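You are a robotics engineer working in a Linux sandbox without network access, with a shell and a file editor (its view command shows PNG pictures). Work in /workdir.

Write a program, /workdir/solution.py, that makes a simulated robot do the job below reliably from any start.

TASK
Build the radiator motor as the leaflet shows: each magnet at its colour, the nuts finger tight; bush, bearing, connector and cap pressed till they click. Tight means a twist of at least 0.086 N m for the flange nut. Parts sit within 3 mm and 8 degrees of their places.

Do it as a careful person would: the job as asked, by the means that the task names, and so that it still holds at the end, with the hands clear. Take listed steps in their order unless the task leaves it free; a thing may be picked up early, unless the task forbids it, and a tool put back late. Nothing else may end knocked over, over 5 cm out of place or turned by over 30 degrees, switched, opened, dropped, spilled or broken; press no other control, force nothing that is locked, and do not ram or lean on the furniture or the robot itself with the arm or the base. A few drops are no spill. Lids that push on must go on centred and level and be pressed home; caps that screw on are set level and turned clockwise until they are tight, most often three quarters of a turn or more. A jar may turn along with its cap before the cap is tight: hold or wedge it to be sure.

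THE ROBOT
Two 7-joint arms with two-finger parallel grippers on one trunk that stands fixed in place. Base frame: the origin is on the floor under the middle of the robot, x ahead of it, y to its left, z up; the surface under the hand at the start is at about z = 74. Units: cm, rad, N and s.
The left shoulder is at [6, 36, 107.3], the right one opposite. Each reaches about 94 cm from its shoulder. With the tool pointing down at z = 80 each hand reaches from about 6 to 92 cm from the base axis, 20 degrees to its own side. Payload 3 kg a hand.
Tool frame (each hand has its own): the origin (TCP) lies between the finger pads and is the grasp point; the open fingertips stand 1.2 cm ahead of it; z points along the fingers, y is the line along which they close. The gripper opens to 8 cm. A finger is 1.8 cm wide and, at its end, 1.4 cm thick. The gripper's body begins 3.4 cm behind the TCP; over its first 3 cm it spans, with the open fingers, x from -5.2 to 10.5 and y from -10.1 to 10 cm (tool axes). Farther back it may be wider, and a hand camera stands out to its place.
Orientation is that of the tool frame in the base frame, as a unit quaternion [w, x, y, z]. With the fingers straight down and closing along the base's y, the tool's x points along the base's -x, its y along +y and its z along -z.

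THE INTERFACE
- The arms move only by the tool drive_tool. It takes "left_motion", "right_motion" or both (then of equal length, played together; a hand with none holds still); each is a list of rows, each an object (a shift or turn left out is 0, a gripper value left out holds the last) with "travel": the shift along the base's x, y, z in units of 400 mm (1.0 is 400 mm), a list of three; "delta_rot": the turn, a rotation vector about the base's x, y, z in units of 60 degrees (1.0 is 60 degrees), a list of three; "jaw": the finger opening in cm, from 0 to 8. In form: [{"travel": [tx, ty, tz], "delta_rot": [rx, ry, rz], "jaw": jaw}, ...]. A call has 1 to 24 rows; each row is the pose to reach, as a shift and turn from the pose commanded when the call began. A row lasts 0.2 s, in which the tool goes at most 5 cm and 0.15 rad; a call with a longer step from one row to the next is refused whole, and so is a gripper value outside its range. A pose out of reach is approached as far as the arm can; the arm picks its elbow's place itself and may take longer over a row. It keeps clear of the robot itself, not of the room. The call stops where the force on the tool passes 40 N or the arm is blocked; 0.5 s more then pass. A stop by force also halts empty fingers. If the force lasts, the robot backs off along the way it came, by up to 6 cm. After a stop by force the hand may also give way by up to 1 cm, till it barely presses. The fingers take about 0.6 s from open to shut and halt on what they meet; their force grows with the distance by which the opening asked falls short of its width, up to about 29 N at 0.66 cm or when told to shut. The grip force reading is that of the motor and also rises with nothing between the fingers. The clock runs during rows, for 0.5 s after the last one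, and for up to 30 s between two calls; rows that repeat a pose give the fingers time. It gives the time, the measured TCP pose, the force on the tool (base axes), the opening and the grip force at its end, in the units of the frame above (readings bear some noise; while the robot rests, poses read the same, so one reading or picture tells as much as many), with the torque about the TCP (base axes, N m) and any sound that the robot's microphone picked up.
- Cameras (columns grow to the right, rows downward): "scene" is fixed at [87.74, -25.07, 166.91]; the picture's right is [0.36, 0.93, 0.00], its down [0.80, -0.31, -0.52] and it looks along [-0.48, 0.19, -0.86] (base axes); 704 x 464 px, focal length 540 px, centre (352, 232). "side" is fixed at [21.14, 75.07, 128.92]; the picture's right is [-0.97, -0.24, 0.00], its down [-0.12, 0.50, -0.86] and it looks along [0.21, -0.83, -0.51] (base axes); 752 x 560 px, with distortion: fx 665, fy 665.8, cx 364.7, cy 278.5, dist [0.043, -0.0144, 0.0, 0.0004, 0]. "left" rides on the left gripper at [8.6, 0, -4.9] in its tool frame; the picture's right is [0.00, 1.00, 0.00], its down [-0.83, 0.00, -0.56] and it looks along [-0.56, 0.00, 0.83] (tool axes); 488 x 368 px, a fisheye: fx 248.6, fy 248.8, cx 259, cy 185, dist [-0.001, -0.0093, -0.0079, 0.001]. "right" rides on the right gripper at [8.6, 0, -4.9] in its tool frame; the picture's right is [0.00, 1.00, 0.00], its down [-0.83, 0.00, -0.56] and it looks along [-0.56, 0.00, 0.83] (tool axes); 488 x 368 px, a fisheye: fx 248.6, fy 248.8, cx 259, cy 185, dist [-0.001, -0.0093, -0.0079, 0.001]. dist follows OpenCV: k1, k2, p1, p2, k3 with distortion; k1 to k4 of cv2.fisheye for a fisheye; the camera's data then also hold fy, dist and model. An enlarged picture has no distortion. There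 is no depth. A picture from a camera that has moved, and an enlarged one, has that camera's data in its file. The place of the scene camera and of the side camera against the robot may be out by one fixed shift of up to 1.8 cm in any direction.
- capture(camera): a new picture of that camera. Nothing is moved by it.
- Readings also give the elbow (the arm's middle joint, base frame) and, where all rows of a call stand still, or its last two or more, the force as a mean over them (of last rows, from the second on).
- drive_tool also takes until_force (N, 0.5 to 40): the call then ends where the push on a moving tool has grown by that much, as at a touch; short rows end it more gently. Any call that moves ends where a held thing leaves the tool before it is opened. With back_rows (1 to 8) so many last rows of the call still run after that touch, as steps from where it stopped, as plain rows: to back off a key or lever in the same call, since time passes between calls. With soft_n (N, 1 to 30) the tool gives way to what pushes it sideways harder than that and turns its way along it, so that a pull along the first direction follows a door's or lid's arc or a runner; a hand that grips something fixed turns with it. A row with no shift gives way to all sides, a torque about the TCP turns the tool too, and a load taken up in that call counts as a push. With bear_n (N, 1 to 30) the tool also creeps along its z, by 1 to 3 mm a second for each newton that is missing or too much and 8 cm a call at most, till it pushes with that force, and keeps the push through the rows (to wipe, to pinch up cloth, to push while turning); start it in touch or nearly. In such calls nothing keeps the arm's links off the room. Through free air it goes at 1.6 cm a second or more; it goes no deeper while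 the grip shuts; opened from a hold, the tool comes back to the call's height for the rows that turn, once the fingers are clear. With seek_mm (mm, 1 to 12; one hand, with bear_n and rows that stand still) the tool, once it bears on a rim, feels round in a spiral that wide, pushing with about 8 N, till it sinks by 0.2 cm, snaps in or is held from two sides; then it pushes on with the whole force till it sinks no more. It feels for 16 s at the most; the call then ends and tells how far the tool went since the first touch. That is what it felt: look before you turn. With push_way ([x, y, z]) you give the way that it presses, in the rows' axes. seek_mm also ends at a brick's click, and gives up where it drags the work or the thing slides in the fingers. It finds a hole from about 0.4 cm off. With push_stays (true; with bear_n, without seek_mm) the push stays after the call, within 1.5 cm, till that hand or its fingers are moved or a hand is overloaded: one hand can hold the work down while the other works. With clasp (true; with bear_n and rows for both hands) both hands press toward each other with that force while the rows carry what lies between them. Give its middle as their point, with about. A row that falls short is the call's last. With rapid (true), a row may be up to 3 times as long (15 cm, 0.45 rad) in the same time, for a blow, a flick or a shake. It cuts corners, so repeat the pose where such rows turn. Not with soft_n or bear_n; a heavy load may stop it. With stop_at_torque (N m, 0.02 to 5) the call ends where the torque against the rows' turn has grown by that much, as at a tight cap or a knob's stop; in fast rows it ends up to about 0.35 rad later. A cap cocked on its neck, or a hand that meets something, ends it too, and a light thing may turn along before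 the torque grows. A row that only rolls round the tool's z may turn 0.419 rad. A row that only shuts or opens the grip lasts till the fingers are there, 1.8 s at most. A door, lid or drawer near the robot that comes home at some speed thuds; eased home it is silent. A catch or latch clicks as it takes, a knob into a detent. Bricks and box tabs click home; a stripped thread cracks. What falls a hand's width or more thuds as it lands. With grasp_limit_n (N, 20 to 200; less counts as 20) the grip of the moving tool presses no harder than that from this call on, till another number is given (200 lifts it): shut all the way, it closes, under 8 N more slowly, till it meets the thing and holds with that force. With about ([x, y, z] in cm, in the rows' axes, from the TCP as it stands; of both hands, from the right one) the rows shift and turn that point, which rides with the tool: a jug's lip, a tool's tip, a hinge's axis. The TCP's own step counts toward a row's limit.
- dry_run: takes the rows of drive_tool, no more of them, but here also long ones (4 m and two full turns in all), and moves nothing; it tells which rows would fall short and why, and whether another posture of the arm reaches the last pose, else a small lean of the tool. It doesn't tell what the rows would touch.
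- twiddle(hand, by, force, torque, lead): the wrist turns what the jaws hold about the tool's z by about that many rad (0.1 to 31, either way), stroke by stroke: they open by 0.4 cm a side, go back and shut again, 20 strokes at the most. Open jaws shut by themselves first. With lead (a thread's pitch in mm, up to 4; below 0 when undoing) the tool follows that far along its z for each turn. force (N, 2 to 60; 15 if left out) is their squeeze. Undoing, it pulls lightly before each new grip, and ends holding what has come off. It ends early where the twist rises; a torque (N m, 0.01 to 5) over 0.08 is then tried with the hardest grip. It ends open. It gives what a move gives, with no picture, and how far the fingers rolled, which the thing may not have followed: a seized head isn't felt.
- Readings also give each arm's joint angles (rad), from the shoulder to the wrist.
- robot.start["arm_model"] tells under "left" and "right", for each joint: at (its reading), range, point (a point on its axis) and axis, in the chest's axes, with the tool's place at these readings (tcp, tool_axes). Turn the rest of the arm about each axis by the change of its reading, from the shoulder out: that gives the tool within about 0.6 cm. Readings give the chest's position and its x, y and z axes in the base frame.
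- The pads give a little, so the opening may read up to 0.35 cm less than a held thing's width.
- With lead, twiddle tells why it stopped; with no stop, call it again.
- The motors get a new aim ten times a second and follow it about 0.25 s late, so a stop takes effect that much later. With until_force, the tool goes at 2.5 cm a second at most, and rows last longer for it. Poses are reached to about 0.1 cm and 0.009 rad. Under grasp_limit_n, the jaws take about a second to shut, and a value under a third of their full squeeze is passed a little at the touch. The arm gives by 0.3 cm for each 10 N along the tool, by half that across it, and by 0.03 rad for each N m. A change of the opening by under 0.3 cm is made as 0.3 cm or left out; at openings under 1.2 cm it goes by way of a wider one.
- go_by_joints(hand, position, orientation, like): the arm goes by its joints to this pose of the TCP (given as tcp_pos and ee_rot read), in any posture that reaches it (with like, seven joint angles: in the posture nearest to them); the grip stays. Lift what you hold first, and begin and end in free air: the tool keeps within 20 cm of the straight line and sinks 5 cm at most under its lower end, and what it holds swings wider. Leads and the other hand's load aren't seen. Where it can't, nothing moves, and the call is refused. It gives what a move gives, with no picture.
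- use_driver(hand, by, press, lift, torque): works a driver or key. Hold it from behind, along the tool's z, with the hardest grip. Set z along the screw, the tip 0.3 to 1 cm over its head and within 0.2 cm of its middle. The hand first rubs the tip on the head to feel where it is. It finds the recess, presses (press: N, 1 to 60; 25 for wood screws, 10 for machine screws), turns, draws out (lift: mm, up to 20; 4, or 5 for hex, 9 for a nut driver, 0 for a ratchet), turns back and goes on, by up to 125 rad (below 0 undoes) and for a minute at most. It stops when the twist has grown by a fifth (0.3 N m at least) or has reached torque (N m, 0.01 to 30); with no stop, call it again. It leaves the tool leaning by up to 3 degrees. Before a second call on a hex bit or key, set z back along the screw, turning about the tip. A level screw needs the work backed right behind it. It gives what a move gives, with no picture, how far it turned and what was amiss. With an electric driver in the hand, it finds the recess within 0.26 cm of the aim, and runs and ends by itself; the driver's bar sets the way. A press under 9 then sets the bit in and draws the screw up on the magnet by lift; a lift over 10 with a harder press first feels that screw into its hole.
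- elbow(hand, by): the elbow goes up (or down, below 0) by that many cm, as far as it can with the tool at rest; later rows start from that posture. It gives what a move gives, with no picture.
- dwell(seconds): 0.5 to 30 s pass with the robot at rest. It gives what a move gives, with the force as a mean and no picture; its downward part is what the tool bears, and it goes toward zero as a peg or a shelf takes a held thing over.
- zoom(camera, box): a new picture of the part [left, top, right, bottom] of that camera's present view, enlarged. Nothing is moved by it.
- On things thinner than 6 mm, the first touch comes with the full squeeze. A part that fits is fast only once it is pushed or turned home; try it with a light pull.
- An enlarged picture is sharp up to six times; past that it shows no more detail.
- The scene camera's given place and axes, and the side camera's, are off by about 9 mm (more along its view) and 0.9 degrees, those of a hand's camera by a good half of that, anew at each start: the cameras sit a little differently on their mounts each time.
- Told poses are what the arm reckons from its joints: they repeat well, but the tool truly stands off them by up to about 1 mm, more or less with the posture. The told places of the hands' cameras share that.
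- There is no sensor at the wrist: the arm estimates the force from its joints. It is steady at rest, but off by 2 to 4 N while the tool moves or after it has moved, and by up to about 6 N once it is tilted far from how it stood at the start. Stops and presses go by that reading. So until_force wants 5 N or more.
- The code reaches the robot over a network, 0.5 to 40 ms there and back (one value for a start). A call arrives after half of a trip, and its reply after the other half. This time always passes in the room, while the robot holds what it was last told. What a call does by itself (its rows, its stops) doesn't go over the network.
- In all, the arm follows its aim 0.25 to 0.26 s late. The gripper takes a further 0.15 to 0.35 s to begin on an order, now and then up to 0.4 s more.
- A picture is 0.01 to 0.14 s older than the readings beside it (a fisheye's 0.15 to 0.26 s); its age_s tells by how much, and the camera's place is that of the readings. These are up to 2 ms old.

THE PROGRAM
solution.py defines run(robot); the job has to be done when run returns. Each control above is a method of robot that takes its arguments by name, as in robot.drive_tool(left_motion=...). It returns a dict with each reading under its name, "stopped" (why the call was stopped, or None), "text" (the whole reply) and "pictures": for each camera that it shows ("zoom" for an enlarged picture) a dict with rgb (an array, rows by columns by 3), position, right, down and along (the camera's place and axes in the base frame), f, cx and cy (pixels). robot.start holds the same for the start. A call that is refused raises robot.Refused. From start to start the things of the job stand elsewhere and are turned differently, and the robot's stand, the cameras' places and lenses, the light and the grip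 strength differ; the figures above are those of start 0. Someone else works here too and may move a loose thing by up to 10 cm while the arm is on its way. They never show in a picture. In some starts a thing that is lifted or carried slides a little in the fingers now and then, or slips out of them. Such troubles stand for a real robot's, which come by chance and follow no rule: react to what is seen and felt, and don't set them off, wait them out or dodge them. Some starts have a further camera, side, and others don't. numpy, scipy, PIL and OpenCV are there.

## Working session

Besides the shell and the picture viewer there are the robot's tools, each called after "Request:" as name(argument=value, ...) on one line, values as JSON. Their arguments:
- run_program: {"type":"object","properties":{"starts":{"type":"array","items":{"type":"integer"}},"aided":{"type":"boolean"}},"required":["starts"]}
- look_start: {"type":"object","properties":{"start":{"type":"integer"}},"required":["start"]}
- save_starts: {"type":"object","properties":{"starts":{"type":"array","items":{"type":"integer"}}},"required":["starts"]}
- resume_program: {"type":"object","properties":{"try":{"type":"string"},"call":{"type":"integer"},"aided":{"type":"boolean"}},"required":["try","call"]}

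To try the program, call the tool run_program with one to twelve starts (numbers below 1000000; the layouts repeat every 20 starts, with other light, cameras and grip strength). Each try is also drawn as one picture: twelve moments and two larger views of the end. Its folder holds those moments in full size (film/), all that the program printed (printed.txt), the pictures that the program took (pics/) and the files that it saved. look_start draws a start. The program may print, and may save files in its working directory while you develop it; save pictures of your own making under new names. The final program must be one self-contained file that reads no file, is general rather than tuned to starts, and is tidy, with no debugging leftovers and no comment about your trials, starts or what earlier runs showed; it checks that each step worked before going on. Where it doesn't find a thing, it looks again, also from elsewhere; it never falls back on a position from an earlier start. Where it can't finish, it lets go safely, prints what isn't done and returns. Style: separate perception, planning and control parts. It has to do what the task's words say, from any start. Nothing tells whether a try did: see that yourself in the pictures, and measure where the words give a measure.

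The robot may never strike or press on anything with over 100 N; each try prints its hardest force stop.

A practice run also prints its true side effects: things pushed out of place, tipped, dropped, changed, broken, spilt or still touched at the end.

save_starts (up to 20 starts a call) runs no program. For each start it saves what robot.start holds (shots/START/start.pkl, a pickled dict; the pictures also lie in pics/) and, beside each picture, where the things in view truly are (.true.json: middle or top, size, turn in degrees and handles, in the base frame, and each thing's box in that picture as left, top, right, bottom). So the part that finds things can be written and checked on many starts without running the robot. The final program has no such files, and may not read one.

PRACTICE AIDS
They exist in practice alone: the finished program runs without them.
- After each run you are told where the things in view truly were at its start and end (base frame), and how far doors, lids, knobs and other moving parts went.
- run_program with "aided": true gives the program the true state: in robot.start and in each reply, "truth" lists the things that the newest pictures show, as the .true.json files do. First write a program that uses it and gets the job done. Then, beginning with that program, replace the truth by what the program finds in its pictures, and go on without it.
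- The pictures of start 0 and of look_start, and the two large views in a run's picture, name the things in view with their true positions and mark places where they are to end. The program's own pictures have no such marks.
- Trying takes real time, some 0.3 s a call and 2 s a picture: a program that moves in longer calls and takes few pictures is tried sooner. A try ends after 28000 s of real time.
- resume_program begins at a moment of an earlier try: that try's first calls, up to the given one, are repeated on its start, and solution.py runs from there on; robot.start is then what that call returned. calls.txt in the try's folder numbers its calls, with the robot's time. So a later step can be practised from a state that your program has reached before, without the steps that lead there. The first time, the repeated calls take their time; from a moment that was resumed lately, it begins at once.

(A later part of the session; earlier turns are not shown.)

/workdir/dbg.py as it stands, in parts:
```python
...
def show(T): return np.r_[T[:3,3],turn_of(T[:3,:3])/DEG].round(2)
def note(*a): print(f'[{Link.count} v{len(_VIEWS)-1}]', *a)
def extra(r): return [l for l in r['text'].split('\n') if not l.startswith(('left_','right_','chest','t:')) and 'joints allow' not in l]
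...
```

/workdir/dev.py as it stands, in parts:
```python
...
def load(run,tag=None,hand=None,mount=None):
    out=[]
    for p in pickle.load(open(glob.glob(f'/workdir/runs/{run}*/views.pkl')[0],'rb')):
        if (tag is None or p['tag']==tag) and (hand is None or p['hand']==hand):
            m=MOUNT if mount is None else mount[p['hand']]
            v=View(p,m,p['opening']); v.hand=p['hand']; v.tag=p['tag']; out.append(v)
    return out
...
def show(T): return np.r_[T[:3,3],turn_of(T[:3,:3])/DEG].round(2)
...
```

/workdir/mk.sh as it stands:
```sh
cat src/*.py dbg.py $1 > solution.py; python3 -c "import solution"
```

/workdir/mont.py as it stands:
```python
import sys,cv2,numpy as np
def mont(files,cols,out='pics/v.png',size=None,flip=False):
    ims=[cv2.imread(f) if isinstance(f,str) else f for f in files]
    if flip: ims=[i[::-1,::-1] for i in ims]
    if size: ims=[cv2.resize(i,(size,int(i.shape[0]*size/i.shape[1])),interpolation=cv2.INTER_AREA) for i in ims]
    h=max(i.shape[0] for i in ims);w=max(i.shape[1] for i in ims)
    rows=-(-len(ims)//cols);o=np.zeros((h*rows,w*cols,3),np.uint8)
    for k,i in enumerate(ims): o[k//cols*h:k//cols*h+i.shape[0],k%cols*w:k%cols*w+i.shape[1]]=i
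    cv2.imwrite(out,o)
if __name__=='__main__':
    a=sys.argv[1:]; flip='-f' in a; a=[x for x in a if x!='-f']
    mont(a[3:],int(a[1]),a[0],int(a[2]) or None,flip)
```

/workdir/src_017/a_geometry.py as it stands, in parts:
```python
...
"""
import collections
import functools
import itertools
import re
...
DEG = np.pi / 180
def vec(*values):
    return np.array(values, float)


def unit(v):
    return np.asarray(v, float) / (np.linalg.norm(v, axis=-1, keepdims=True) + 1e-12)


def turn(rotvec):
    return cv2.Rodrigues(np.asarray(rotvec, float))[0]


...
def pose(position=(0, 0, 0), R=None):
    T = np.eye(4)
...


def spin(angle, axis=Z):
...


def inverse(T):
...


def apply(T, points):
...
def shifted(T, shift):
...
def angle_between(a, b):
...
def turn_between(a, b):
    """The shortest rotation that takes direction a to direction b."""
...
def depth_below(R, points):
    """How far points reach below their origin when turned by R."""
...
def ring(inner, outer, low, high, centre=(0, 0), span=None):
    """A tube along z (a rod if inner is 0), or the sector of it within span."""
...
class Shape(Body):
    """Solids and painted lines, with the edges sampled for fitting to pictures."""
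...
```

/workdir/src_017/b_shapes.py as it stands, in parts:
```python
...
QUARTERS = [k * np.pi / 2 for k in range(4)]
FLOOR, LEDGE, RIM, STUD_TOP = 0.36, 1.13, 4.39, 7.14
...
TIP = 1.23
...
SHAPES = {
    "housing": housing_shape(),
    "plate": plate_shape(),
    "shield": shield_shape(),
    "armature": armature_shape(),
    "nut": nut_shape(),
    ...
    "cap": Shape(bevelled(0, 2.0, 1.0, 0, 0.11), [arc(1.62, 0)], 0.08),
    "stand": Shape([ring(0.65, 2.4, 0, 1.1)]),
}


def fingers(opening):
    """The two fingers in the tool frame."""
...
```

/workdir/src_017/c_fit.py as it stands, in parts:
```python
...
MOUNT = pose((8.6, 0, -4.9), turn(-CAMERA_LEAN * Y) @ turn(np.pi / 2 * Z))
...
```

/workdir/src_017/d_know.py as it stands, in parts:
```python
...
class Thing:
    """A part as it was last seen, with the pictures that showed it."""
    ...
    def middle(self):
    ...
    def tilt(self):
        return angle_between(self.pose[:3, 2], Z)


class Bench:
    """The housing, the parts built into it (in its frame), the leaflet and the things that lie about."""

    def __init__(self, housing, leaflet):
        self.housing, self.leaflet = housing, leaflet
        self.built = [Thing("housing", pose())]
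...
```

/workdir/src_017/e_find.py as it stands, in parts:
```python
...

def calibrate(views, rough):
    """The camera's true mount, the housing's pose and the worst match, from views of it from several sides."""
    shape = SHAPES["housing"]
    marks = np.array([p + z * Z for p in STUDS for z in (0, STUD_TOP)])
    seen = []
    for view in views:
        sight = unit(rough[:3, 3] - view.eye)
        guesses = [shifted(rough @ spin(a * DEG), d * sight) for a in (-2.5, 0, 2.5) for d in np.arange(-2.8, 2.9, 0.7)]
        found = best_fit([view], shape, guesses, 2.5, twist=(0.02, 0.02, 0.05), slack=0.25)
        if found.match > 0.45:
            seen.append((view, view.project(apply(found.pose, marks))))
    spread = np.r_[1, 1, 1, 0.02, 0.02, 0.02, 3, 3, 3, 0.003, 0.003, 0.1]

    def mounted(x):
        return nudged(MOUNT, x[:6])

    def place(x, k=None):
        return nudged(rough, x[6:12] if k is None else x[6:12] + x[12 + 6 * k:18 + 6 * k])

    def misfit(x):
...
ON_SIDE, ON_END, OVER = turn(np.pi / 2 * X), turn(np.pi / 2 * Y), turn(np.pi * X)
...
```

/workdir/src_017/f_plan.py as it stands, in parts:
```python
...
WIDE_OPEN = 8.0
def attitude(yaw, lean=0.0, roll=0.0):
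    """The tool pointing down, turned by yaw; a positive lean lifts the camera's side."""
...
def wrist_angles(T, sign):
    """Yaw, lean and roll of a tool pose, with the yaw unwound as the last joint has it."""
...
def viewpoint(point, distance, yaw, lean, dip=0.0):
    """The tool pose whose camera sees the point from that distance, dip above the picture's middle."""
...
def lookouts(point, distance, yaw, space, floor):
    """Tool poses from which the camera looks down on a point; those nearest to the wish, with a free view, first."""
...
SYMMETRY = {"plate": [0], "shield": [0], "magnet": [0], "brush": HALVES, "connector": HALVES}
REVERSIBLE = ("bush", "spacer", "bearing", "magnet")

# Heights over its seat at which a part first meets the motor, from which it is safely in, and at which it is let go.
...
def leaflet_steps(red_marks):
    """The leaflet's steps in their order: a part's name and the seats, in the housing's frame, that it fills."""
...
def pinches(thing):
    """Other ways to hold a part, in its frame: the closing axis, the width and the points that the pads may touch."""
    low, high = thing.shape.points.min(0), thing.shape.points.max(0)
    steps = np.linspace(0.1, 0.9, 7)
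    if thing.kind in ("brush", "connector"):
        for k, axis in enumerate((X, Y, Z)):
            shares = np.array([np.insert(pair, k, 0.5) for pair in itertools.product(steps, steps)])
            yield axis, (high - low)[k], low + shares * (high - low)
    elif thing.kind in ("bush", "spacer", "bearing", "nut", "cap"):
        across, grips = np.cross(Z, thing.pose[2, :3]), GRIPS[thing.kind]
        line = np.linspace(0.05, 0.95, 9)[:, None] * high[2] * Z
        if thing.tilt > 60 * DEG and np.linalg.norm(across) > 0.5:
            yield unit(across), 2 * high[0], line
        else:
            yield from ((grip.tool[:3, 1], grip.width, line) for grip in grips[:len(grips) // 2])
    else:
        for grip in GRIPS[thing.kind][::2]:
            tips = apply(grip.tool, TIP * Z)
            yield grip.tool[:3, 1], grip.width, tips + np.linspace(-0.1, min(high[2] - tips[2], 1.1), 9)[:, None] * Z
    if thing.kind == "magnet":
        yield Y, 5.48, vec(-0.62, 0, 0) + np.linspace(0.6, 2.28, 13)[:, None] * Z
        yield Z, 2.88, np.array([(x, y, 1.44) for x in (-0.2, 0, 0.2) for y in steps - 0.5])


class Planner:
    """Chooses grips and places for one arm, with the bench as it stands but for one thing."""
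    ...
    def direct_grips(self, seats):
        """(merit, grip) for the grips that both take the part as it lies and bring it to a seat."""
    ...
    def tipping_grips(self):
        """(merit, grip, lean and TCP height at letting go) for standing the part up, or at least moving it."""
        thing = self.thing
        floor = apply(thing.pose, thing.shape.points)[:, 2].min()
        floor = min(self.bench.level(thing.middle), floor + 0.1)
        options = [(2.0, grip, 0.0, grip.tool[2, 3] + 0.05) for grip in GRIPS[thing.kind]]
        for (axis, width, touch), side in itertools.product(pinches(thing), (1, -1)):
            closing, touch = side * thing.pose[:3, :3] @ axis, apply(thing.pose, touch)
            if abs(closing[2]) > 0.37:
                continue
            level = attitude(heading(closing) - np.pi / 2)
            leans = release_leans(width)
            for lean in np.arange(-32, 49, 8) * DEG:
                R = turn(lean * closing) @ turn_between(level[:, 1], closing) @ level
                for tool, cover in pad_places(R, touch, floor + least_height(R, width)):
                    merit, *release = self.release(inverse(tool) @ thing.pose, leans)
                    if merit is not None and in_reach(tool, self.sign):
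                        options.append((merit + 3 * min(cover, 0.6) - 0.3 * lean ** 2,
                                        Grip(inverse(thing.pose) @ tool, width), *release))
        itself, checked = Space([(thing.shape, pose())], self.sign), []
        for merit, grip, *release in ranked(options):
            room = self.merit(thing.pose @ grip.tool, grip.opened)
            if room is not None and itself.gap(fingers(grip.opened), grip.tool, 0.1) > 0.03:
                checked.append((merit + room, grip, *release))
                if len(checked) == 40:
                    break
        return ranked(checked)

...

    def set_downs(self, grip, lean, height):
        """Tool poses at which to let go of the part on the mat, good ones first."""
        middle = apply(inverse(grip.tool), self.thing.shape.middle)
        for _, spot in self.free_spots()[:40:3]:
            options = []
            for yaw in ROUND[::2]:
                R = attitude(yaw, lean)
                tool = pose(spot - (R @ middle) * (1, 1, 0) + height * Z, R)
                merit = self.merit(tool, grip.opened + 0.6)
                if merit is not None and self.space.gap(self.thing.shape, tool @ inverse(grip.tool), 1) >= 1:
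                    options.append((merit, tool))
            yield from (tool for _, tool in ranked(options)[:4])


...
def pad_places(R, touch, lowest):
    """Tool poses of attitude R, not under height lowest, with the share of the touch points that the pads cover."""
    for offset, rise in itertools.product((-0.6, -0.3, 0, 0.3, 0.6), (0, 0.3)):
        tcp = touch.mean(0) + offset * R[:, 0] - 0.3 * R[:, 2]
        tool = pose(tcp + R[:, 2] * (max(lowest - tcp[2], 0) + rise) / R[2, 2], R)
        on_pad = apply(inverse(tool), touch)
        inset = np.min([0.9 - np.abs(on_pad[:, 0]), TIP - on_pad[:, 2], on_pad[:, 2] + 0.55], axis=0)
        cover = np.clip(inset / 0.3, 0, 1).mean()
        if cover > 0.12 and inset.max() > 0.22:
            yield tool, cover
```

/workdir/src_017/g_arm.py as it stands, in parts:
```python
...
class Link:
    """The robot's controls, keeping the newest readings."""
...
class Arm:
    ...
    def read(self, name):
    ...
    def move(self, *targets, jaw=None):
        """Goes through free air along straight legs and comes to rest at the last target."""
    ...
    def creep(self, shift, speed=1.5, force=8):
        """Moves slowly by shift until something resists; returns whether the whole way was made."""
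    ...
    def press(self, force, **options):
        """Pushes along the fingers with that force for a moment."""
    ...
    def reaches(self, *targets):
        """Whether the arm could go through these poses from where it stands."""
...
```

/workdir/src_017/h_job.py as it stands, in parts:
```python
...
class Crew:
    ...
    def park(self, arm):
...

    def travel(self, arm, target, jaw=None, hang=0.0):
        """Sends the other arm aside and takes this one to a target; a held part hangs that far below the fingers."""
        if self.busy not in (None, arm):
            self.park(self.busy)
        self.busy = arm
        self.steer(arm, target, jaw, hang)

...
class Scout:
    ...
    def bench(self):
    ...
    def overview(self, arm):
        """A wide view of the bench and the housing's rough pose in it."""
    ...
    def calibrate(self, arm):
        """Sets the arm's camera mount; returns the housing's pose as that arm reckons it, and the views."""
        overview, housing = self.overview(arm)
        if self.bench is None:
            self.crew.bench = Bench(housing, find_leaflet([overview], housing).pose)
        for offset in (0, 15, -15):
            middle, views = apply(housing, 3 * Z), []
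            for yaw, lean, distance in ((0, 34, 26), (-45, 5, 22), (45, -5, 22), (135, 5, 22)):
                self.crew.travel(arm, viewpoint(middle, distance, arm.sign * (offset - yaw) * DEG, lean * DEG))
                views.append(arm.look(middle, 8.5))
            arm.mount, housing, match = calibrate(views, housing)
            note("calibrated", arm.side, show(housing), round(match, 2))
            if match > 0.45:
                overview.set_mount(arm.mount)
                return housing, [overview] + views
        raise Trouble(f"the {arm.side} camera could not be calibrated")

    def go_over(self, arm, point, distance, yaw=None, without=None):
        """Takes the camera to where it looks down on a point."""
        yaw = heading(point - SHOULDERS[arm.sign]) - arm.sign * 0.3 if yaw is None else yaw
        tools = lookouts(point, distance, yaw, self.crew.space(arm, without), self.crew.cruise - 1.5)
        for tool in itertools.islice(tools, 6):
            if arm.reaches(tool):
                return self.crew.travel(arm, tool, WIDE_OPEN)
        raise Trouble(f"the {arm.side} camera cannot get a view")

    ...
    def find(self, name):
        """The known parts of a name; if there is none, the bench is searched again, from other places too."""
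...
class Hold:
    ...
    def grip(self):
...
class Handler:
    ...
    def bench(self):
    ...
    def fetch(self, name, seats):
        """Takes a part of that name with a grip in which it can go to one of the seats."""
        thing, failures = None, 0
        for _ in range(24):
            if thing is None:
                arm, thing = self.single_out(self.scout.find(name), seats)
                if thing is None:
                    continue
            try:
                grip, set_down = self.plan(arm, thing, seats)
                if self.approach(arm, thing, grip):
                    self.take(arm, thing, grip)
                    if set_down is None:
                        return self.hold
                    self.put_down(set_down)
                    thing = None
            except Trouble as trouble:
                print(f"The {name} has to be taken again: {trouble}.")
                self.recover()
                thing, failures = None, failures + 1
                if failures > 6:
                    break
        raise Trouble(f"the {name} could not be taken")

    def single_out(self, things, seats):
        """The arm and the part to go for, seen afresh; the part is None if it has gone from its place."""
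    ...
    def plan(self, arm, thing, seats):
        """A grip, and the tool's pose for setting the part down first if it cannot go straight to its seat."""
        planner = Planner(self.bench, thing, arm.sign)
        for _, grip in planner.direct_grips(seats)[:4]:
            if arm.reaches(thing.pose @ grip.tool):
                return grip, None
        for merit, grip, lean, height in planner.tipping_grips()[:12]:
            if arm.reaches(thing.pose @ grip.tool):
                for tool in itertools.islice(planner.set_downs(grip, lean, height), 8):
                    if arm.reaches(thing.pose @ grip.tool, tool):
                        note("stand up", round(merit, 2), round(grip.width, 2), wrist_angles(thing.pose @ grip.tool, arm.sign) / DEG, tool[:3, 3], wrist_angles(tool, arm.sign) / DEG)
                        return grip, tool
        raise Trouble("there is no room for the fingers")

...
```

```bash
cd /workdir && python3 - <<'E'
import json,glob
for s in range(20):
    seen={}
    for f in glob.glob(f'shots/{s}/**/*.true.json',recursive=True):
        d=json.load(open(f))
        L=d if isinstance(d,list) else d.get('things',d)
        for t in L:
            if 'magnet' in t['name']: seen[t['name']+str(t.get('middle',t.get('top')))]=t
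    for k,t in seen.items():
        sz=t.get('size')
        if abs(sz[2]-2.9)>0.15 or len(t)>5: print(s,{a:b for a,b in t.items() if a!='box'})
E
```

```text
0 {'name': 'red field magnet', 'centre': [32.8, 13.8, 74.7], 'size': [1.3, 5.5, 2.9], 'yaw': 10.0, 'tilt': 90, 'foot_top_z': [73.6, 75.7]}
0 {'name': 'blue field magnet', 'centre': [31.9, 20.0, 75.4], 'size': [1.3, 5.5, 2.9], 'yaw': -147.0, 'tilt': 0, 'foot_top_z': [74.0, 76.9]}
1 {'name': 'red field magnet', 'centre': [30.8, 14.7, 76.3], 'size': [1.3, 5.5, 2.9], 'yaw': 112.0, 'tilt': 0, 'foot_top_z': [74.9, 77.8]}
1 {'name': 'blue field magnet', 'centre': [26.5, 20.7, 75.4], 'size': [1.3, 5.5, 2.9], 'yaw': -10.0, 'tilt': 0, 'foot_top_z': [74.0, 76.9]}
2 {'name': 'red field magnet', 'centre': [40.6, 10.5, 76.3], 'size': [1.3, 5.5, 2.9], 'yaw': -90.0, 'tilt': 0, 'foot_top_z': [74.9, 77.8]}
2 {'name': 'blue field magnet', 'centre': [32.4, 11.7, 74.6], 'size': [1.3, 5.5, 2.9], 'yaw': -16.0, 'tilt': 90, 'foot_top_z': [73.6, 75.7]}
3 {'name': 'red field magnet', 'centre': [32.7, 10.7, 76.3], 'size': [1.3, 5.5, 2.9], 'yaw': 42.0, 'tilt': 0, 'foot_top_z': [74.9, 77.8]}
3 {'name': 'blue field magnet', 'centre': [27.2, 23.7, 75.4], 'size': [1.3, 5.5, 2.9], 'yaw': -79.0, 'tilt': 0, 'foot_top_z': [74.0, 76.9]}
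4 {'name': 'red field magnet', 'centre': [31.0, 6.5, 76.3], 'size': [1.3, 5.5, 2.9], 'yaw': -30.0, 'tilt': 0, 'foot_top_z': [74.9, 77.8]}
4 {'name': 'blue field magnet', 'centre': [28.5, 25.3, 75.0], 'size': [1.3, 5.5, 2.9], 'yaw': 20.0, 'tilt': 77, 'foot_top_z': [73.6, 76.3]}
5 {'name': 'red field magnet', 'centre': [32.0, 13.7, 75.4], 'size': [1.3, 5.5, 2.9], 'yaw': 63.0, 'tilt': 0, 'foot_top_z': [74.0, 76.9]}
5 {'name': 'blue field magnet', 'centre': [40.6, 16.5, 76.3], 'size': [1.3, 5.5, 2.9], 'yaw': -90.0, 'tilt': 0, 'foot_top_z': [74.9, 77.8]}
6 {'name': 'red field magnet', 'centre': [30.3, 1.5, 75.4], 'size': [1.3, 5.5, 2.9], 'yaw': -177.0, 'tilt': 0, 'foot_top_z': [74.0, 76.9]}
6 {'name': 'blue field magnet', 'centre': [36.4, 6.7, 76.3], 'size': [1.3, 5.5, 2.9], 'yaw': 89.0, 'tilt': 0, 'foot_top_z': [74.9, 77.8]}
7 {'name': 'red field magnet', 'centre': [26.7, 21.8, 75.4], 'size': [1.3, 5.5, 2.9], 'yaw': 140.0, 'tilt': 0, 'foot_top_z': [74.0, 76.9]}
7 {'name': 'blue field magnet', 'centre': [32.4, 22.6, 76.3], 'size': [1.3, 5.5, 2.9], 'yaw': 28.0, 'tilt': 0, 'foot_top_z': [74.9, 77.8]}
8 {'name': 'red field magnet', 'centre': [31.0, 9.0, 76.3], 'size': [1.3, 5.5, 2.9], 'yaw': -173.0, 'tilt': 0, 'foot_top_z': [74.9, 77.8]}
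8 {'name': 'blue field magnet', 'centre': [26.5, 28.7, 75.4], 'size': [1.3, 5.5, 2.9], 'yaw': 12.0, 'tilt': 0, 'foot_top_z': [74.0, 76.9]}
9 {'name': 'red field magnet', 'centre': [35.9, 2.7, 76.3], 'size': [1.3, 5.5, 2.9], 'yaw': -68.0, 'tilt': 0, 'foot_top_z': [74.9, 77.8]}
9 {'name': 'blue field magnet', 'centre': [40.2, 11.6, 76.3], 'size': [1.3, 5.5, 2.9], 'yaw': -111.0, 'tilt': 0, 'foot_top_z': [74.9, 77.8]}
10 {'name': 'red field magnet', 'centre': [26.7, 16.9, 75.4], 'size': [1.3, 5.5, 2.9], 'yaw': -16.0, 'tilt': 0, 'foot_top_z': [74.0, 76.9]}
10 {'name': 'blue field magnet', 'centre': [31.7, 25.4, 76.3], 'size': [1.3, 5.5, 2.9], 'yaw': 130.0, 'tilt': 0, 'foot_top_z': [74.9, 77.8]}
11 {'name': 'red field magnet', 'centre': [28.5, 9.8, 76.0], 'size': [1.3, 5.5, 2.9], 'yaw': 83.0, 'tilt': 13, 'foot_top_z': [74.0, 78.1]}
11 {'name': 'blue field magnet', 'centre': [28.3, 19.6, 75.1], 'size': [1.3, 5.5, 2.9], 'yaw': 134.0, 'tilt': 90, 'foot_top_z': [73.9, 76.2]}
12 {'name': 'red field magnet', 'centre': [37.0, 2.7, 76.3], 'size': [1.3, 5.5, 2.9], 'yaw': -84.0, 'tilt': 0, 'foot_top_z': [74.9, 77.8]}
12 {'name': 'blue field magnet', 'centre': [37.1, 16.2, 76.3], 'size': [1.3, 5.5, 2.9], 'yaw': 93.0, 'tilt': 0, 'foot_top_z': [74.9, 77.8]}
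13 {'name': 'red field magnet', 'centre': [38.1, 3.8, 76.3], 'size': [1.3, 5.5, 2.9], 'yaw': 78.0, 'tilt': 0, 'foot_top_z': [74.9, 77.8]}
13 {'name': 'blue field magnet', 'centre': [32.5, 21.2, 75.4], 'size': [1.3, 5.5, 2.9], 'yaw': 158.0, 'tilt': 0, 'foot_top_z': [74.0, 76.9]}
14 {'name': 'red field magnet', 'centre': [40.0, 17.4, 76.3], 'size': [1.3, 5.5, 2.9], 'yaw': -116.0, 'tilt': 0, 'foot_top_z': [74.9, 77.8]}
14 {'name': 'blue field magnet', 'centre': [31.7, 15.8, 75.4], 'size': [1.3, 5.5, 2.9], 'yaw': 157.0, 'tilt': 0, 'foot_top_z': [74.0, 76.9]}
15 {'name': 'red field magnet', 'centre': [33.5, 17.6, 75.0], 'size': [1.3, 5.5, 2.9], 'yaw': 18.0, 'tilt': 78, 'foot_top_z': [73.6, 76.4]}
15 {'name': 'blue field magnet', 'centre': [31.9, 27.1, 75.4], 'size': [1.3, 5.5, 2.9], 'yaw': 9.0, 'tilt': 0, 'foot_top_z': [74.0, 76.9]}
16 {'name': 'red field magnet', 'centre': [30.7, 5.3, 75.1], 'size': [1.3, 5.5, 2.9], 'yaw': 169.0, 'tilt': 88, 'foot_top_z': [73.9, 76.3]}
16 {'name': 'blue field magnet', 'centre': [27.7, 10.0, 75.4], 'size': [1.3, 5.5, 2.9], 'yaw': 41.0, 'tilt': 0, 'foot_top_z': [74.0, 76.9]}
17 {'name': 'red field magnet', 'centre': [40.6, 10.5, 76.3], 'size': [1.3, 5.5, 2.9], 'yaw': -90.0, 'tilt': 0, 'foot_top_z': [74.9, 77.8]}
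17 {'name': 'blue field magnet', 'centre': [37.2, 15.8, 76.3], 'size': [1.3, 5.5, 2.9], 'yaw': 46.0, 'tilt': 0, 'foot_top_z': [74.9, 77.8]}
18 {'name': 'red field magnet', 'centre': [26.6, 11.2, 75.4], 'size': [1.3, 5.5, 2.9], 'yaw': 164.0, 'tilt': 0, 'foot_top_z': [74.0, 76.9]}
18 {'name': 'blue field magnet', 'centre': [33.9, 17.1, 76.3], 'size': [1.3, 5.5, 2.9], 'yaw': -30.0, 'tilt': 0, 'foot_top_z': [74.9, 77.8]}
19 {'name': 'red field magnet', 'centre': [40.6, 5.5, 76.3], 'size': [1.3, 5.5, 2.9], 'yaw': -90.0, 'tilt': 0, 'foot_top_z': [74.9, 77.8]}
19 {'name': 'blue field magnet', 'centre': [37.2, 13.9, 76.3], 'size': [1.3, 5.5, 2.9], 'yaw': 91.0, 'tilt': 0, 'foot_top_z': [74.9, 77.8]}
```

```bash
cd /workdir && ls shots/15 shots/15/pics && python3 - <<'E'
import json,glob,cv2,numpy as np
from mont import mont
ims=[]
for s in (0,2,4,7,11,15,16,17,19):
    for cam in ('scene','side'):
        fs=glob.glob(f'shots/{s}/pics/*{cam}.png')
        if not fs: continue
        im=cv2.imread(fs[0]); c=json.load(open(fs[0].replace('.png','.json')))
        p=np.array([32,15,75.])-np.array(c['position']); f=c.get('f',c.get('fx'))
        u=f*(p@c['right'])/(p@c['along'])+c['cx']; v=f*(p@c['down'])/(p@c['along'])+c['cy']; r=int(f*17/(p@c['along']))
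        cr=cv2.getRectSubPix(im,(2*r,2*r),(u,v)); cr=cv2.resize(cr,(380,380),interpolation=cv2.INTER_CUBIC); cv2.putText(cr,f'{s} {cam}',(5,25),0,.8,(0,255,255),2); ims.append(cr)
mont(ims,4)
E
```

```text
shots/15:
pics
start.pkl

shots/15/pics:
000_left.json
000_left.png
000_left.true.json
000_right.json
000_right.png
000_right.true.json
000_scene.json
000_scene.png
000_scene.true.json
000_side.json
000_side.png
000_side.true.json
```

View /workdir/pics/v.png

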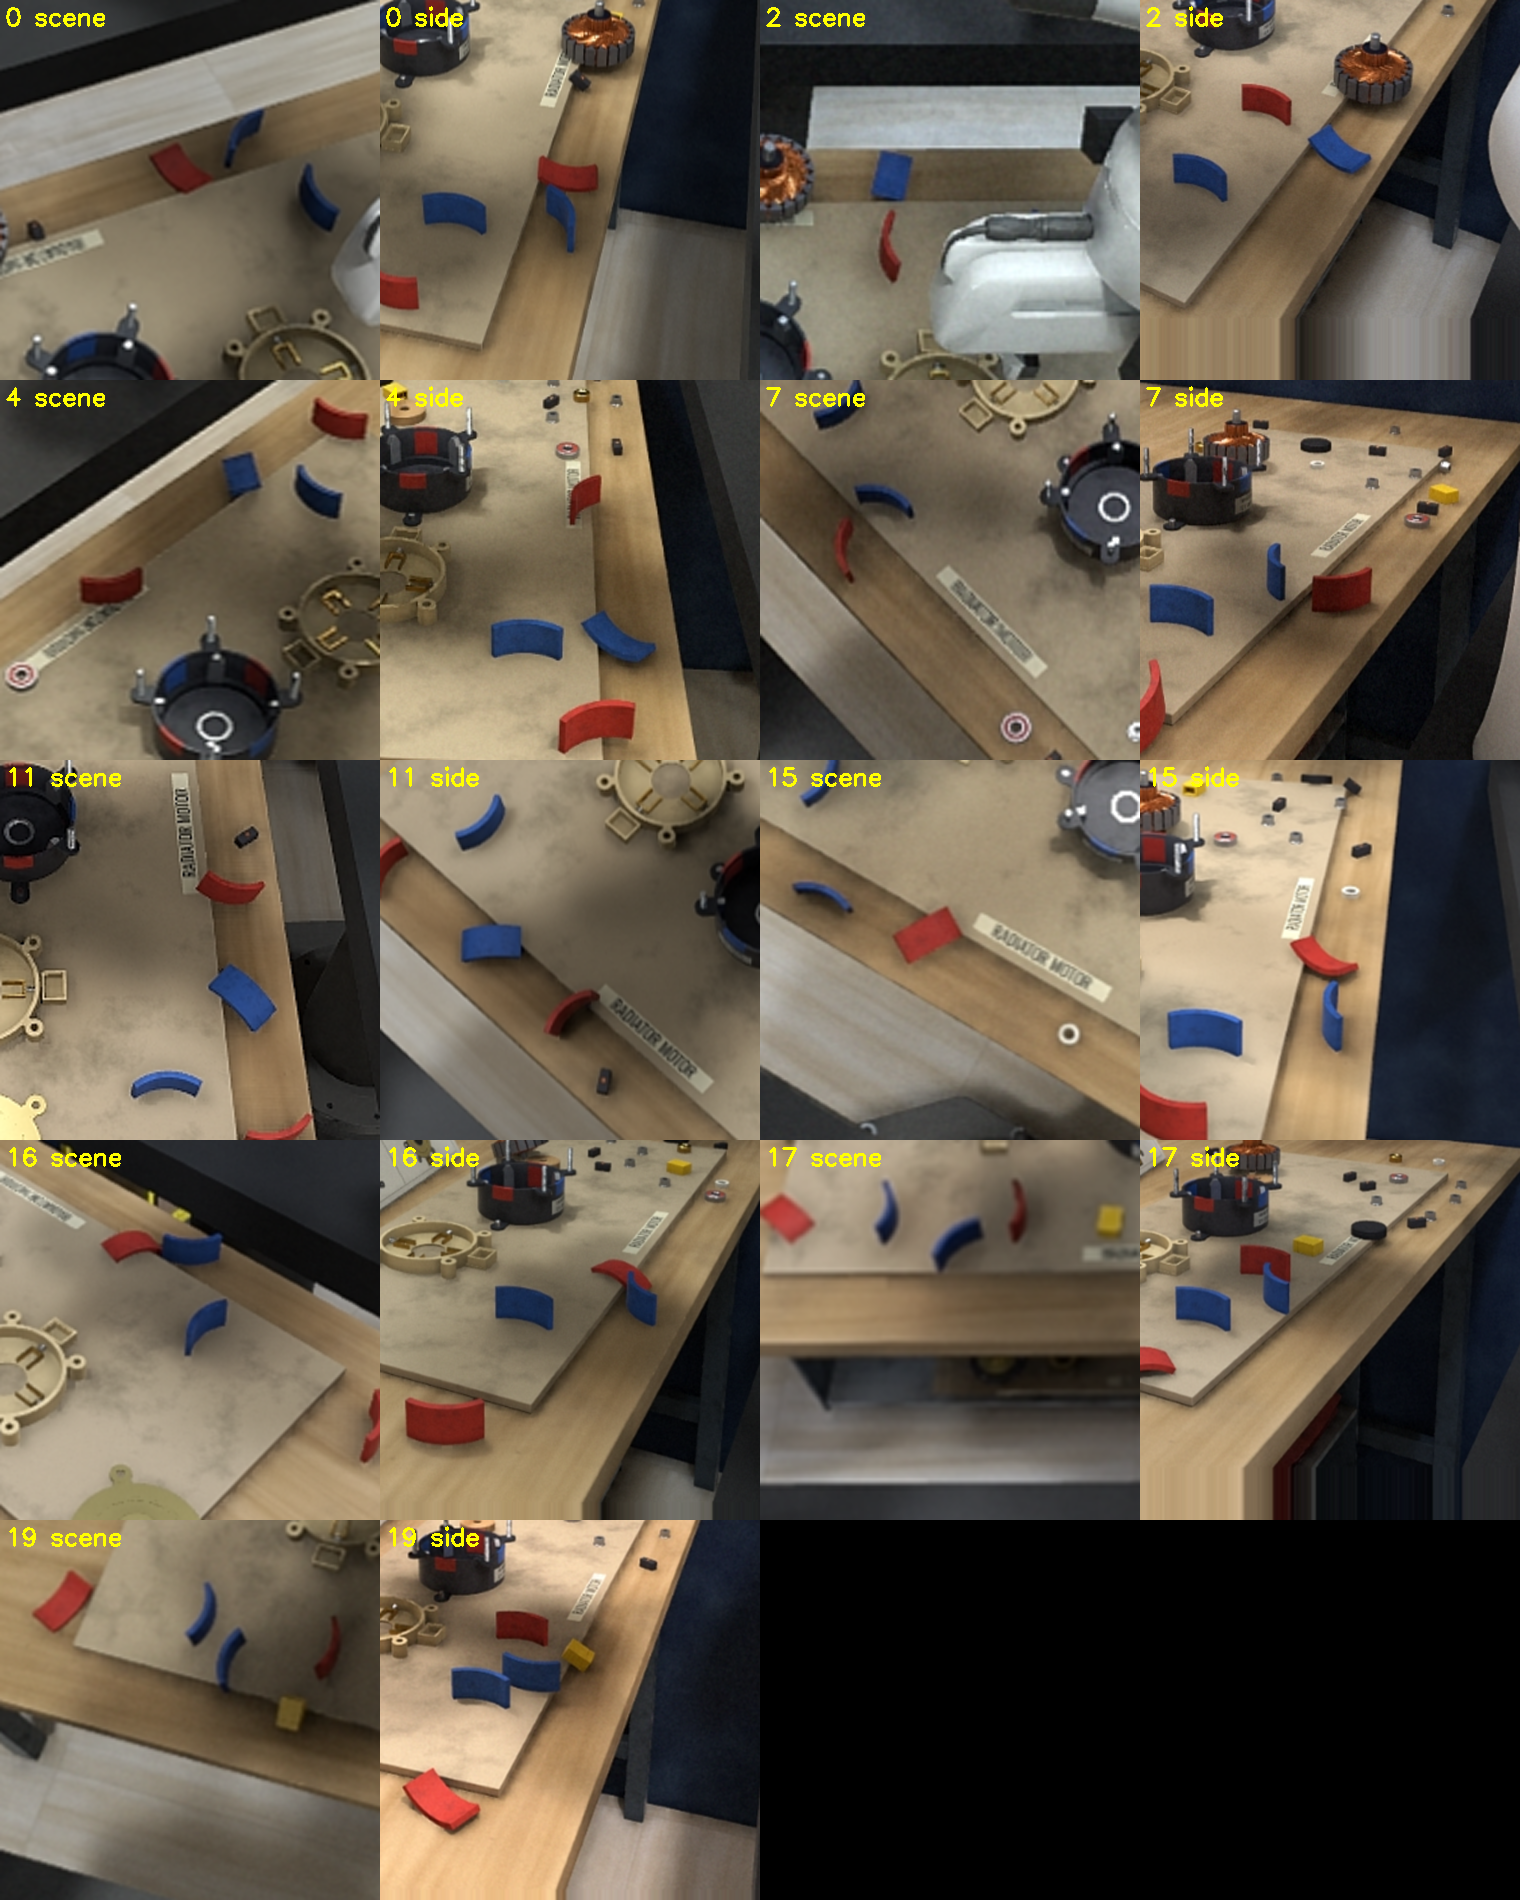

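```bash
cd /workdir && python3 - <<'E'
import re
def sub(f,a,b,n=1):
    s=open(f).read(); assert s.count(a)>=1,(f,a); open(f,'w').write(s.replace(a,b,n))
f='src/f_plan.py'
sub(f,'''    if thing.kind == "magnet":
        yield Y, 5.48, vec(-0.62, 0, 0) + np.linspace(0.6, 2.28, 13)[:, None] * Z
        yield Z, 2.88,''','''    if thing.kind == "magnet" and thing.tilt > 45 * DEG:
        # From end to end with the fingers level, though it may lie rocked; the lower end is the harder to reach.
        up = unit(thing.pose[2, :3] * (1, 1, 0))
        line = -0.62 * X - abs(high[1] * up[1]) * up + np.linspace(0.3, 2.58, 17)[:, None] * Z
        yield np.cross(Z, up), 2 * high[1] * abs(up[0]), line
        yield Z, 2.88,''')
sub(f,'for lean in np.arange(-32, 49, 8) * DEG:','for lean in vec(-32, -28, -24, -16, -8, 0, 8, 16, 24, 32, 40, 48) * DEG:')
sub(f,'if cover > 0.12 and inset.max() > 0.22:','if cover > 0.06 and inset.max() > 0.16:')
sub(f,'''    def set_downs(self, grip''','''    def prospect(self, T, seats):
        """Whether the part, once let go at pose T, can be brought to a seat or stood up from there."""
        axis = np.abs(T[2, :3]).argmax()
        R = turn_between(T[:3, axis] * np.sign(T[2, axis]), Z) @ T[:3, :3]
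        place = vec(*T[:2, 3], self.bench.housing[2, 3] + depth_below(R, self.thing.shape.points))
        then = copy.copy(self)
        then.thing = Thing(self.thing.name, pose(place, R)).righted()
        return bool(then.direct_grips(seats)) if axis == 2 else any(option[0] > -5 for option in then.tipping_grips())

    def set_downs(self, grip''')
sub('src/a_geometry.py','import collections\n','import collections\nimport copy\n')
f='src/d_know.py'
sub(f,'''        return angle_between(self.pose[:3, 2], Z)
''','''        return angle_between(self.pose[:3, 2], Z)

    def righted(self):
        """The thing with its own z upward, if it is the same either way up."""
        if self.kind in REVERSIBLE and self.tilt > np.pi / 2:
            self.pose = self.pose @ pose(2 * self.shape.middle[2] * Z) @ spin(np.pi, X)
        return self
''')
sub('src/f_plan.py','REVERSIBLE = ("bush", "spacer", "bearing", "magnet")\n','')
sub('src/b_shapes.py','''    "stand": Shape([ring(0.65, 2.4, 0, 1.1)]),
}
''','''    "stand": Shape([ring(0.65, 2.4, 0, 1.1)]),
}
REVERSIBLE = ("bush", "spacer", "bearing", "magnet")
''')
f='src/h_job.py'
sub(f,'''    def travel(self, arm, target, jaw=None, hang=0.0):
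        """Sends the other arm aside and takes this one to a target; a held part hangs that far below the fingers."""
        if self.busy not in (None, arm):
            self.park(self.busy)
        self.busy = arm
''','''    def claim(self, arm):
        """Sends the other arm aside."""
        if self.busy not in (None, arm):
            self.park(self.busy)
        self.busy = arm

    def travel(self, arm, target, jaw=None, hang=0.0):
        """Takes an arm to a target over the bench; a held part hangs that far below the fingers."""
        self.claim(arm)
''')
sub(f,'''        tools = lookouts(point''','''        self.crew.claim(arm)
        tools = lookouts(point''')
sub(f,'''            if thing is None:
                arm, thing = self.single_out(self.scout.find(name), seats)
                if thing is None:
                    continue
            try:
                grip, set_down''','''            candidates = [thing] if thing else self.scout.find(name)
            try:
                if thing is None:
                    arm, thing = self.single_out(candidates, seats)
                    if thing is None:
                        continue
                grip, set_down''')
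sub(f,'''                for tool in itertools.islice(planner.set_downs(grip, lean, height), 8):
                    if arm.reaches(thing.pose @ grip.tool, tool):
''','''                for tool in itertools.islice(planner.set_downs(grip, lean, height), 10):
                    if planner.prospect(tool @ inverse(grip.tool), seats) and arm.reaches(thing.pose @ grip.tool, tool):
''')
sub(f,'''            if match > 0.45:
                overview.set_mount''','''            if match > 0.45:
                housing[2, 3] = self.feel_level(arm, housing)
                arm.mount, housing, match = calibrate(views, housing, 0.02)
                note("recalibrated", arm.side, show(housing), round(match, 2), show(inverse(MOUNT) @ arm.mount))
                overview.set_mount''')
sub(f,'''    def go_over(self''','''    def feel_level(self, arm, housing):
        """The mat's height in the arm's reckoning, from a light touch of the fingertips on the housing's rim."""
        tool = pose(apply(housing, (-4.96, 0, RIM + TIP)), attitude(0))
        self.crew.travel(arm, shifted(tool, 1.5 * Z), 0)
        touched = not arm.creep(-2.4 * Z, 0.8, 6)
        if touched:
            arm.press(7)
        error = (arm.tool - tool)[2, 3]
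        note("felt", touched, error, arm.force)
        arm.move(shifted(tool, 3 * Z))
        return housing[2, 3] + (error if touched and abs(error) < 0.6 else 0)

    def go_over(self''')
sub(f,'self.crew.travel(arm, viewpoint(middle, distance, arm.sign * (offset - yaw) * DEG, lean * DEG))','self.crew.travel(arm, viewpoint(middle, distance, arm.sign * (offset - yaw) * DEG, lean * DEG), WIDE_OPEN)')
f='src/e_find.py'
sub(f,'def calibrate(views, rough):','def calibrate(views, rough, height_doubt=3.0):')
sub(f,'0.02, 3, 3, 3, 0.003','0.02, 3, 3, height_doubt, 0.003')
E
python3 - <<'E'
import re
s=open('/workdir/dbg.py').read()
s=s.replace("def note(*a): print(f'[{Link.count} v{len(_VIEWS)-1}]', *a)","""import builtins as _b
def note(*a):
    with open('notes.txt', 'a') as f: _b.print(f'[{Link.count} v{len(_VIEWS)-1}]', *a, file=f)
def print(*a):
    note('>>', *a)
    if not str(a[0]).startswith('Fitted'): _b.print(*a)""")
open('/workdir/dbg.py','w').write(s)
E
cat > t8.py <<'E'
from dev import *
H=pose((52.18,-1.99,75.03)); b=Bench(H,pose((67.94,-1.6,74.58)))
seats=leaflet_steps(QUARTERS[1::2])[1][1]
for R in (turn(vec(-6.34,90.32,-6.34)*DEG),ON_END.T,turn(0.7*Z)@ON_END.T, turn(2*Z)@ON_END@turn(9*DEG*Z)):
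    t=Thing('red magnet',pose((38.75,13.95,75.0+depth_below(R,SHAPES['magnet'].points)),R)); b.loose=[t]
    P=Planner(b,t,1); t0=time.time()
    for m,g,l,h in P.tipping_grips()[:5]:
        sd=next(P.set_downs(g,l,h),None)
        print(round(m,2),round(g.width,2),wrist_angles(t.pose@g.tool,1)/DEG,g.tool[:3,3],round(l/DEG),round(h,2),None if sd is None else (sd[:3,3].round(),(wrist_angles(sd,1)/DEG).round(),P.prospect(sd@inverse(g.tool),seats)))
    print(time.time()-t0)
E
python3 t8.py
```

```text
0.51 5.42 [ -0.034 -28.      0.   ] [-1.344 -0.103  0.494] 56 2.62 (array([39., 14., 78.]), array([-150.,   56.,    0.]), True)
0.36 5.42 [-180.034  -28.      -0.   ] [-1.359 -0.105  2.367] 56 2.62 (array([39., 14., 78.]), array([-150.,   56.,    0.]), True)
0.28 5.42 [-180.034   48.       0.   ] [-1.391 -0.109  0.579] -36 2.54 (array([40., 15., 78.]), array([-90., -36.,   0.]), True)
0.27 5.42 [-180.034   48.       0.   ] [-1.387 -0.109  0.131] -36 2.95 (array([40., 15., 78.]), array([-90., -36.,   0.]), True)
0.27 5.42 [ -0.034 -24.      0.   ] [-1.326 -0.1    0.611] 56 2.62 (array([40., 14., 78.]), array([-150.,   56.,    0.]), True)
0.4389078617095947
0.16 5.47 [ -0. -28.   0.] [0.637 0.    2.448] 56 2.66 (array([39., 14., 78.]), array([-150.,   56.,    0.]), True)
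0.11 5.47 [-180.  -28.   -0.] [0.637 0.    0.432] 56 2.66 (array([39., 14., 78.]), array([-150.,   56.,    0.]), True)
-0.18 5.47 [ -0. -28.   0.] [ 0.637 -0.     1.769] 52 2.16 (array([39., 14., 77.]), array([-150.,   52.,    0.]), True)
-0.22 5.47 [-180.  -28.   -0.] [ 0.637 -0.     1.111] 52 2.16 (array([39., 14., 77.]), array([-150.,   52.,    0.]), True)
-0.58 5.47 [ -0. -24.   0.] [ 0.618 -0.     1.991] 56 2.62 (array([39., 14., 78.]), array([-150.,   56.,    0.]), True)
0.47319746017456055
0.19 5.47 [-139.893  -28.      -0.   ] [0.637 0.    0.432] 56 2.66 (array([39., 14., 78.]), array([-150.,   56.,    0.]), True)
0.06 5.47 [ 40.107 -28.      0.   ] [0.637 0.    2.448] 56 2.66 (array([39., 14., 78.]), array([-150.,   56.,    0.]), True)
-0.15 5.47 [-139.893  -28.      -0.   ] [ 0.637 -0.     1.111] 52 2.16 (array([39., 14., 77.]), array([-150.,   52.,    0.]), True)
-0.28 5.47 [ 40.107 -28.      0.   ] [ 0.637 -0.     1.769] 52 2.16 (array([39., 14., 77.]), array([-150.,   52.,    0.]), True)
-0.55 5.47 [-139.893  -24.      -0.   ] [0.618 0.    0.889] 56 2.62 (array([39., 14., 78.]), array([-150.,   56.,    0.]), True)
0.4513742923736572
0.41 5.41 [-65.408 -28.     -0.   ] [-1.352  0.116  2.402] 56 2.62 (array([39., 16., 78.]), array([-150.,   56.,    0.]), True)
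0.14 5.41 [-65.408  48.      0.   ] [-1.399  0.123  0.537] -36 2.56 (array([40., 17., 78.]), array([-90., -36.,   0.]), True)
0.13 5.41 [-65.408 -24.     -0.   ] [-1.334  0.113  2.281] 56 2.62 (array([40., 16., 78.]), array([-150.,   56.,    0.]), True)
0.11 5.41 [-65.408 -28.     -0.   ] [-1.352  0.116  2.062] 52 2.37 (array([40., 15., 77.]), array([-90.,  52.,   0.]), True)
0.05 5.41 [-65.408 -28.     -0.   ] [-1.352  0.116  1.722] 52 2.16 (array([40., 15., 77.]), array([-90.,  52.,   0.]), True)
0.4325416088104248
```

```bash
cd /workdir && sh mk.sh
```

```text
(no output)
```

Request:
run_program(starts=[40,43])

```text
start 40: the program ran to its end; ended at 1800 s after 885 calls; force stops 0; side effects: none; picture: runs/018_start40/film.png
truly, at the start (base frame, cm): red field magnet middle [43.3, 31.3, 76.3], turned 77.0 degrees; blue field magnet middle [40.6, 22.5, 76.3], turned -90.0 degrees; red field magnet middle [32.8, 13.8, 74.7], turned 10.0 degrees; blue field magnet middle [31.9, 20.0, 75.4], turned -147.0 degrees; rewound armature middle [33.7, -7.0, 77.5], turned -2.0 degrees; brush plate middle [54.5, 13.5, 75.7], turned -90.0 degrees; carbon brush middle [57.2, -32.5, 75.4], turned -75.0 degrees; carbon brush middle [34.4, -0.4, 75.1], turned 177.0 degrees; carbon brush middle [63.6, -17.1, 75.4], turned -68.0 degrees; carbon brush middle [53.6, -22.2, 75.4], turned 164.0 degrees; nylon spacer middle [31.3, -32.4, 74.3], turned -118.0 degrees; motor end shield middle [59.5, 30.0, 75.7], turned -64.0 degrees; bronze bush middle [37.6, -40.8, 74.5], turned 112.0 degrees; shaft bearing middle [63.8, -29.0, 75.3], turned 56.0 degrees; flange nut middle [39.1, -18.0, 75.3], turned -90.0 degrees; flange nut middle [30.8, -19.7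, 74.4], turned 4.0 degrees
truly, at the end (base frame, cm): red field magnet middle [52.1, 2.1, 77.5], turned 90.0 degrees; blue field magnet middle [48.0, -2.0, 77.5], turned -179.0 degrees; red field magnet middle [52.1, -6.1, 77.5], turned -90.0 degrees; blue field magnet middle [56.1, -2.0, 77.5], turned 0.0 degrees; rewound armature middle [52.1, -2.0, 78.8], turned -17.0 degrees; brush plate middle [51.0, -2.0, 80.1], turned -90.0 degrees; carbon brush middle [54.7, -2.0, 80.1], turned 180.0 degrees; carbon brush middle [52.2, -4.5, 80.1], turned -90.0 degrees; carbon brush middle [49.6, -2.0, 80.1], turned 0.0 degrees; carbon brush middle [52.1, 0.6, 80.1], turned -91.0 degrees; nylon spacer middle [52.1, -2.0, 81.0], turned -58.0 degrees; motor end shield middle [51.9, -2.0, 81.7], turned -90.0 degrees; bronze bush middle [52.1, -2.0, 75.8], turned 170.0 degrees; shaft bearing middle [52.1, -2.0, 81.8], turned 80.0 degrees; flange nut middle [55.9, -6.6, 81.6], turned -86.0 degrees; flange nut middle [47.5, 1.8, 81.6], turned -64.0 degrees
The spacer has to be taken again: the right arm was stopped: stopped in row 11 (right hand): the held thing left the tool; the commanded pose is now the measured one.
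The bearing did not go in: the right arm was stopped: stopped in row 4 (right hand): the held thing left the tool; the commanded pose is now the measured one.
The nut has to be taken again: the nut is not where it was.
The cap has to be taken again: the fingers did not close on it as planned.
The cap has to be taken again: the fingers did not close on it as planned.
The cap has to be taken again: the fingers did not close on it as planned.
The cap has to be taken again: the fingers did not close on it as planned.
The cap has to be taken again: the fingers did not close on it as planned.
The cap has to be taken again: the fingers did not close on it as planned.
The cap has to be taken again: the fingers did not close on it as planned.
Stopped, as the cap could not be taken. Not fitted: 1 x cap, 1 x connector.

start 43: the program ran to its end; ended at 1845 s after 839 calls; force stops 0; side effects: none; picture: runs/018_start43/film.png
truly, at the start (base frame, cm): red field magnet middle [40.9, 34.7, 76.3], turned -164.0 degrees; blue field magnet middle [35.6, 27.5, 76.3], turned -90.0 degrees; red field magnet middle [32.7, 10.7, 76.3], turned 42.0 degrees; blue field magnet middle [27.2, 23.7, 75.4], turned -79.0 degrees; rewound armature middle [51.1, -13.0, 78.4], turned -90.0 degrees; brush plate middle [52.4, 17.3, 75.7], turned 94.0 degrees; carbon brush middle [27.4, -18.2, 74.5], turned -119.0 degrees; carbon brush middle [28.3, 5.0, 74.5], turned 139.0 degrees; carbon brush middle [57.0, -20.4, 75.4], turned 48.0 degrees; carbon brush middle [35.0, -36.1, 74.5], turned -176.0 degrees; nylon spacer middle [59.3, -36.2, 74.3], turned -64.0 degrees; motor end shield middle [58.1, 33.8, 75.7], turned 77.0 degrees; bronze bush middle [66.9, -28.7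, 74.5], turned -168.0 degrees; shaft bearing middle [44.7, -26.2, 75.3], turned -176.0 degrees; flange nut middle [34.1, -13.0, 75.3], turned -90.0 degrees; flange nut middle [32.9, -19.4, 75.3], turned 38.0 degrees
truly, at the end (base frame, cm): red field magnet middle [47.1, -1.0, 77.5], turned -91.0 degrees; blue field magnet middle [43.1, 3.0, 77.5], turned -180.0 degrees; red field magnet middle [47.1, 7.1, 77.5], turned 91.0 degrees; blue field magnet middle [51.1, 3.0, 77.5], turned 0.0 degrees; rewound armature middle [47.1, 3.0, 78.8], turned -74.0 degrees; brush plate middle [46.0, 3.0, 80.1], turned -90.0 degrees; carbon brush middle [49.6, 3.1, 80.1], turned 0.0 degrees; carbon brush middle [47.1, 0.5, 80.1], turned 90.0 degrees; carbon brush middle [47.1, 5.6, 80.1], turned 90.0 degrees; carbon brush middle [44.6, 3.0, 80.1], turned 180.0 degrees; nylon spacer middle [47.1, 3.0, 81.0], turned -18.0 degrees; motor end shield middle [47.0, 3.0, 81.7], turned -90.0 degrees; bronze bush middle [47.1, 3.0, 75.8], turned -136.0 degrees; shaft bearing middle [47.1, 3.0, 81.8], turned -143.0 degrees; flange nut middle [42.5, -0.9, 81.6], turned -70.0 degrees; flange nut middle [42.5, 6.9, 81.6], turned 49.0 degrees
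The bush did not go in: it has slid too far in the fingers.
The brush did not go in: the hand has no room at the seat.
The brush has to be taken again: the brush is not where it was.
The brush did not go in: the hand has no room at the seat.
The brush has to be taken again: the right arm was stopped: stopped in row 14 (right hand): the arm was blocked (forearm on something outside); the commanded pose is now the measured one.
The cap has to be taken again: the fingers did not close on it as planned.
The cap has to be taken again: the fingers did not close on it as planned.
The cap has to be taken again: the fingers did not close on it as planned.
The cap has to be taken again: the fingers did not close on it as planned.
The cap has to be taken again: the fingers did not close on it as planned.
The cap has to be taken again: the fingers did not close on it as planned.
The cap has to be taken again: the fingers did not close on it as planned.
Stopped, as the cap could not be taken. Not fitted: 1 x cap, 1 x connector.
```

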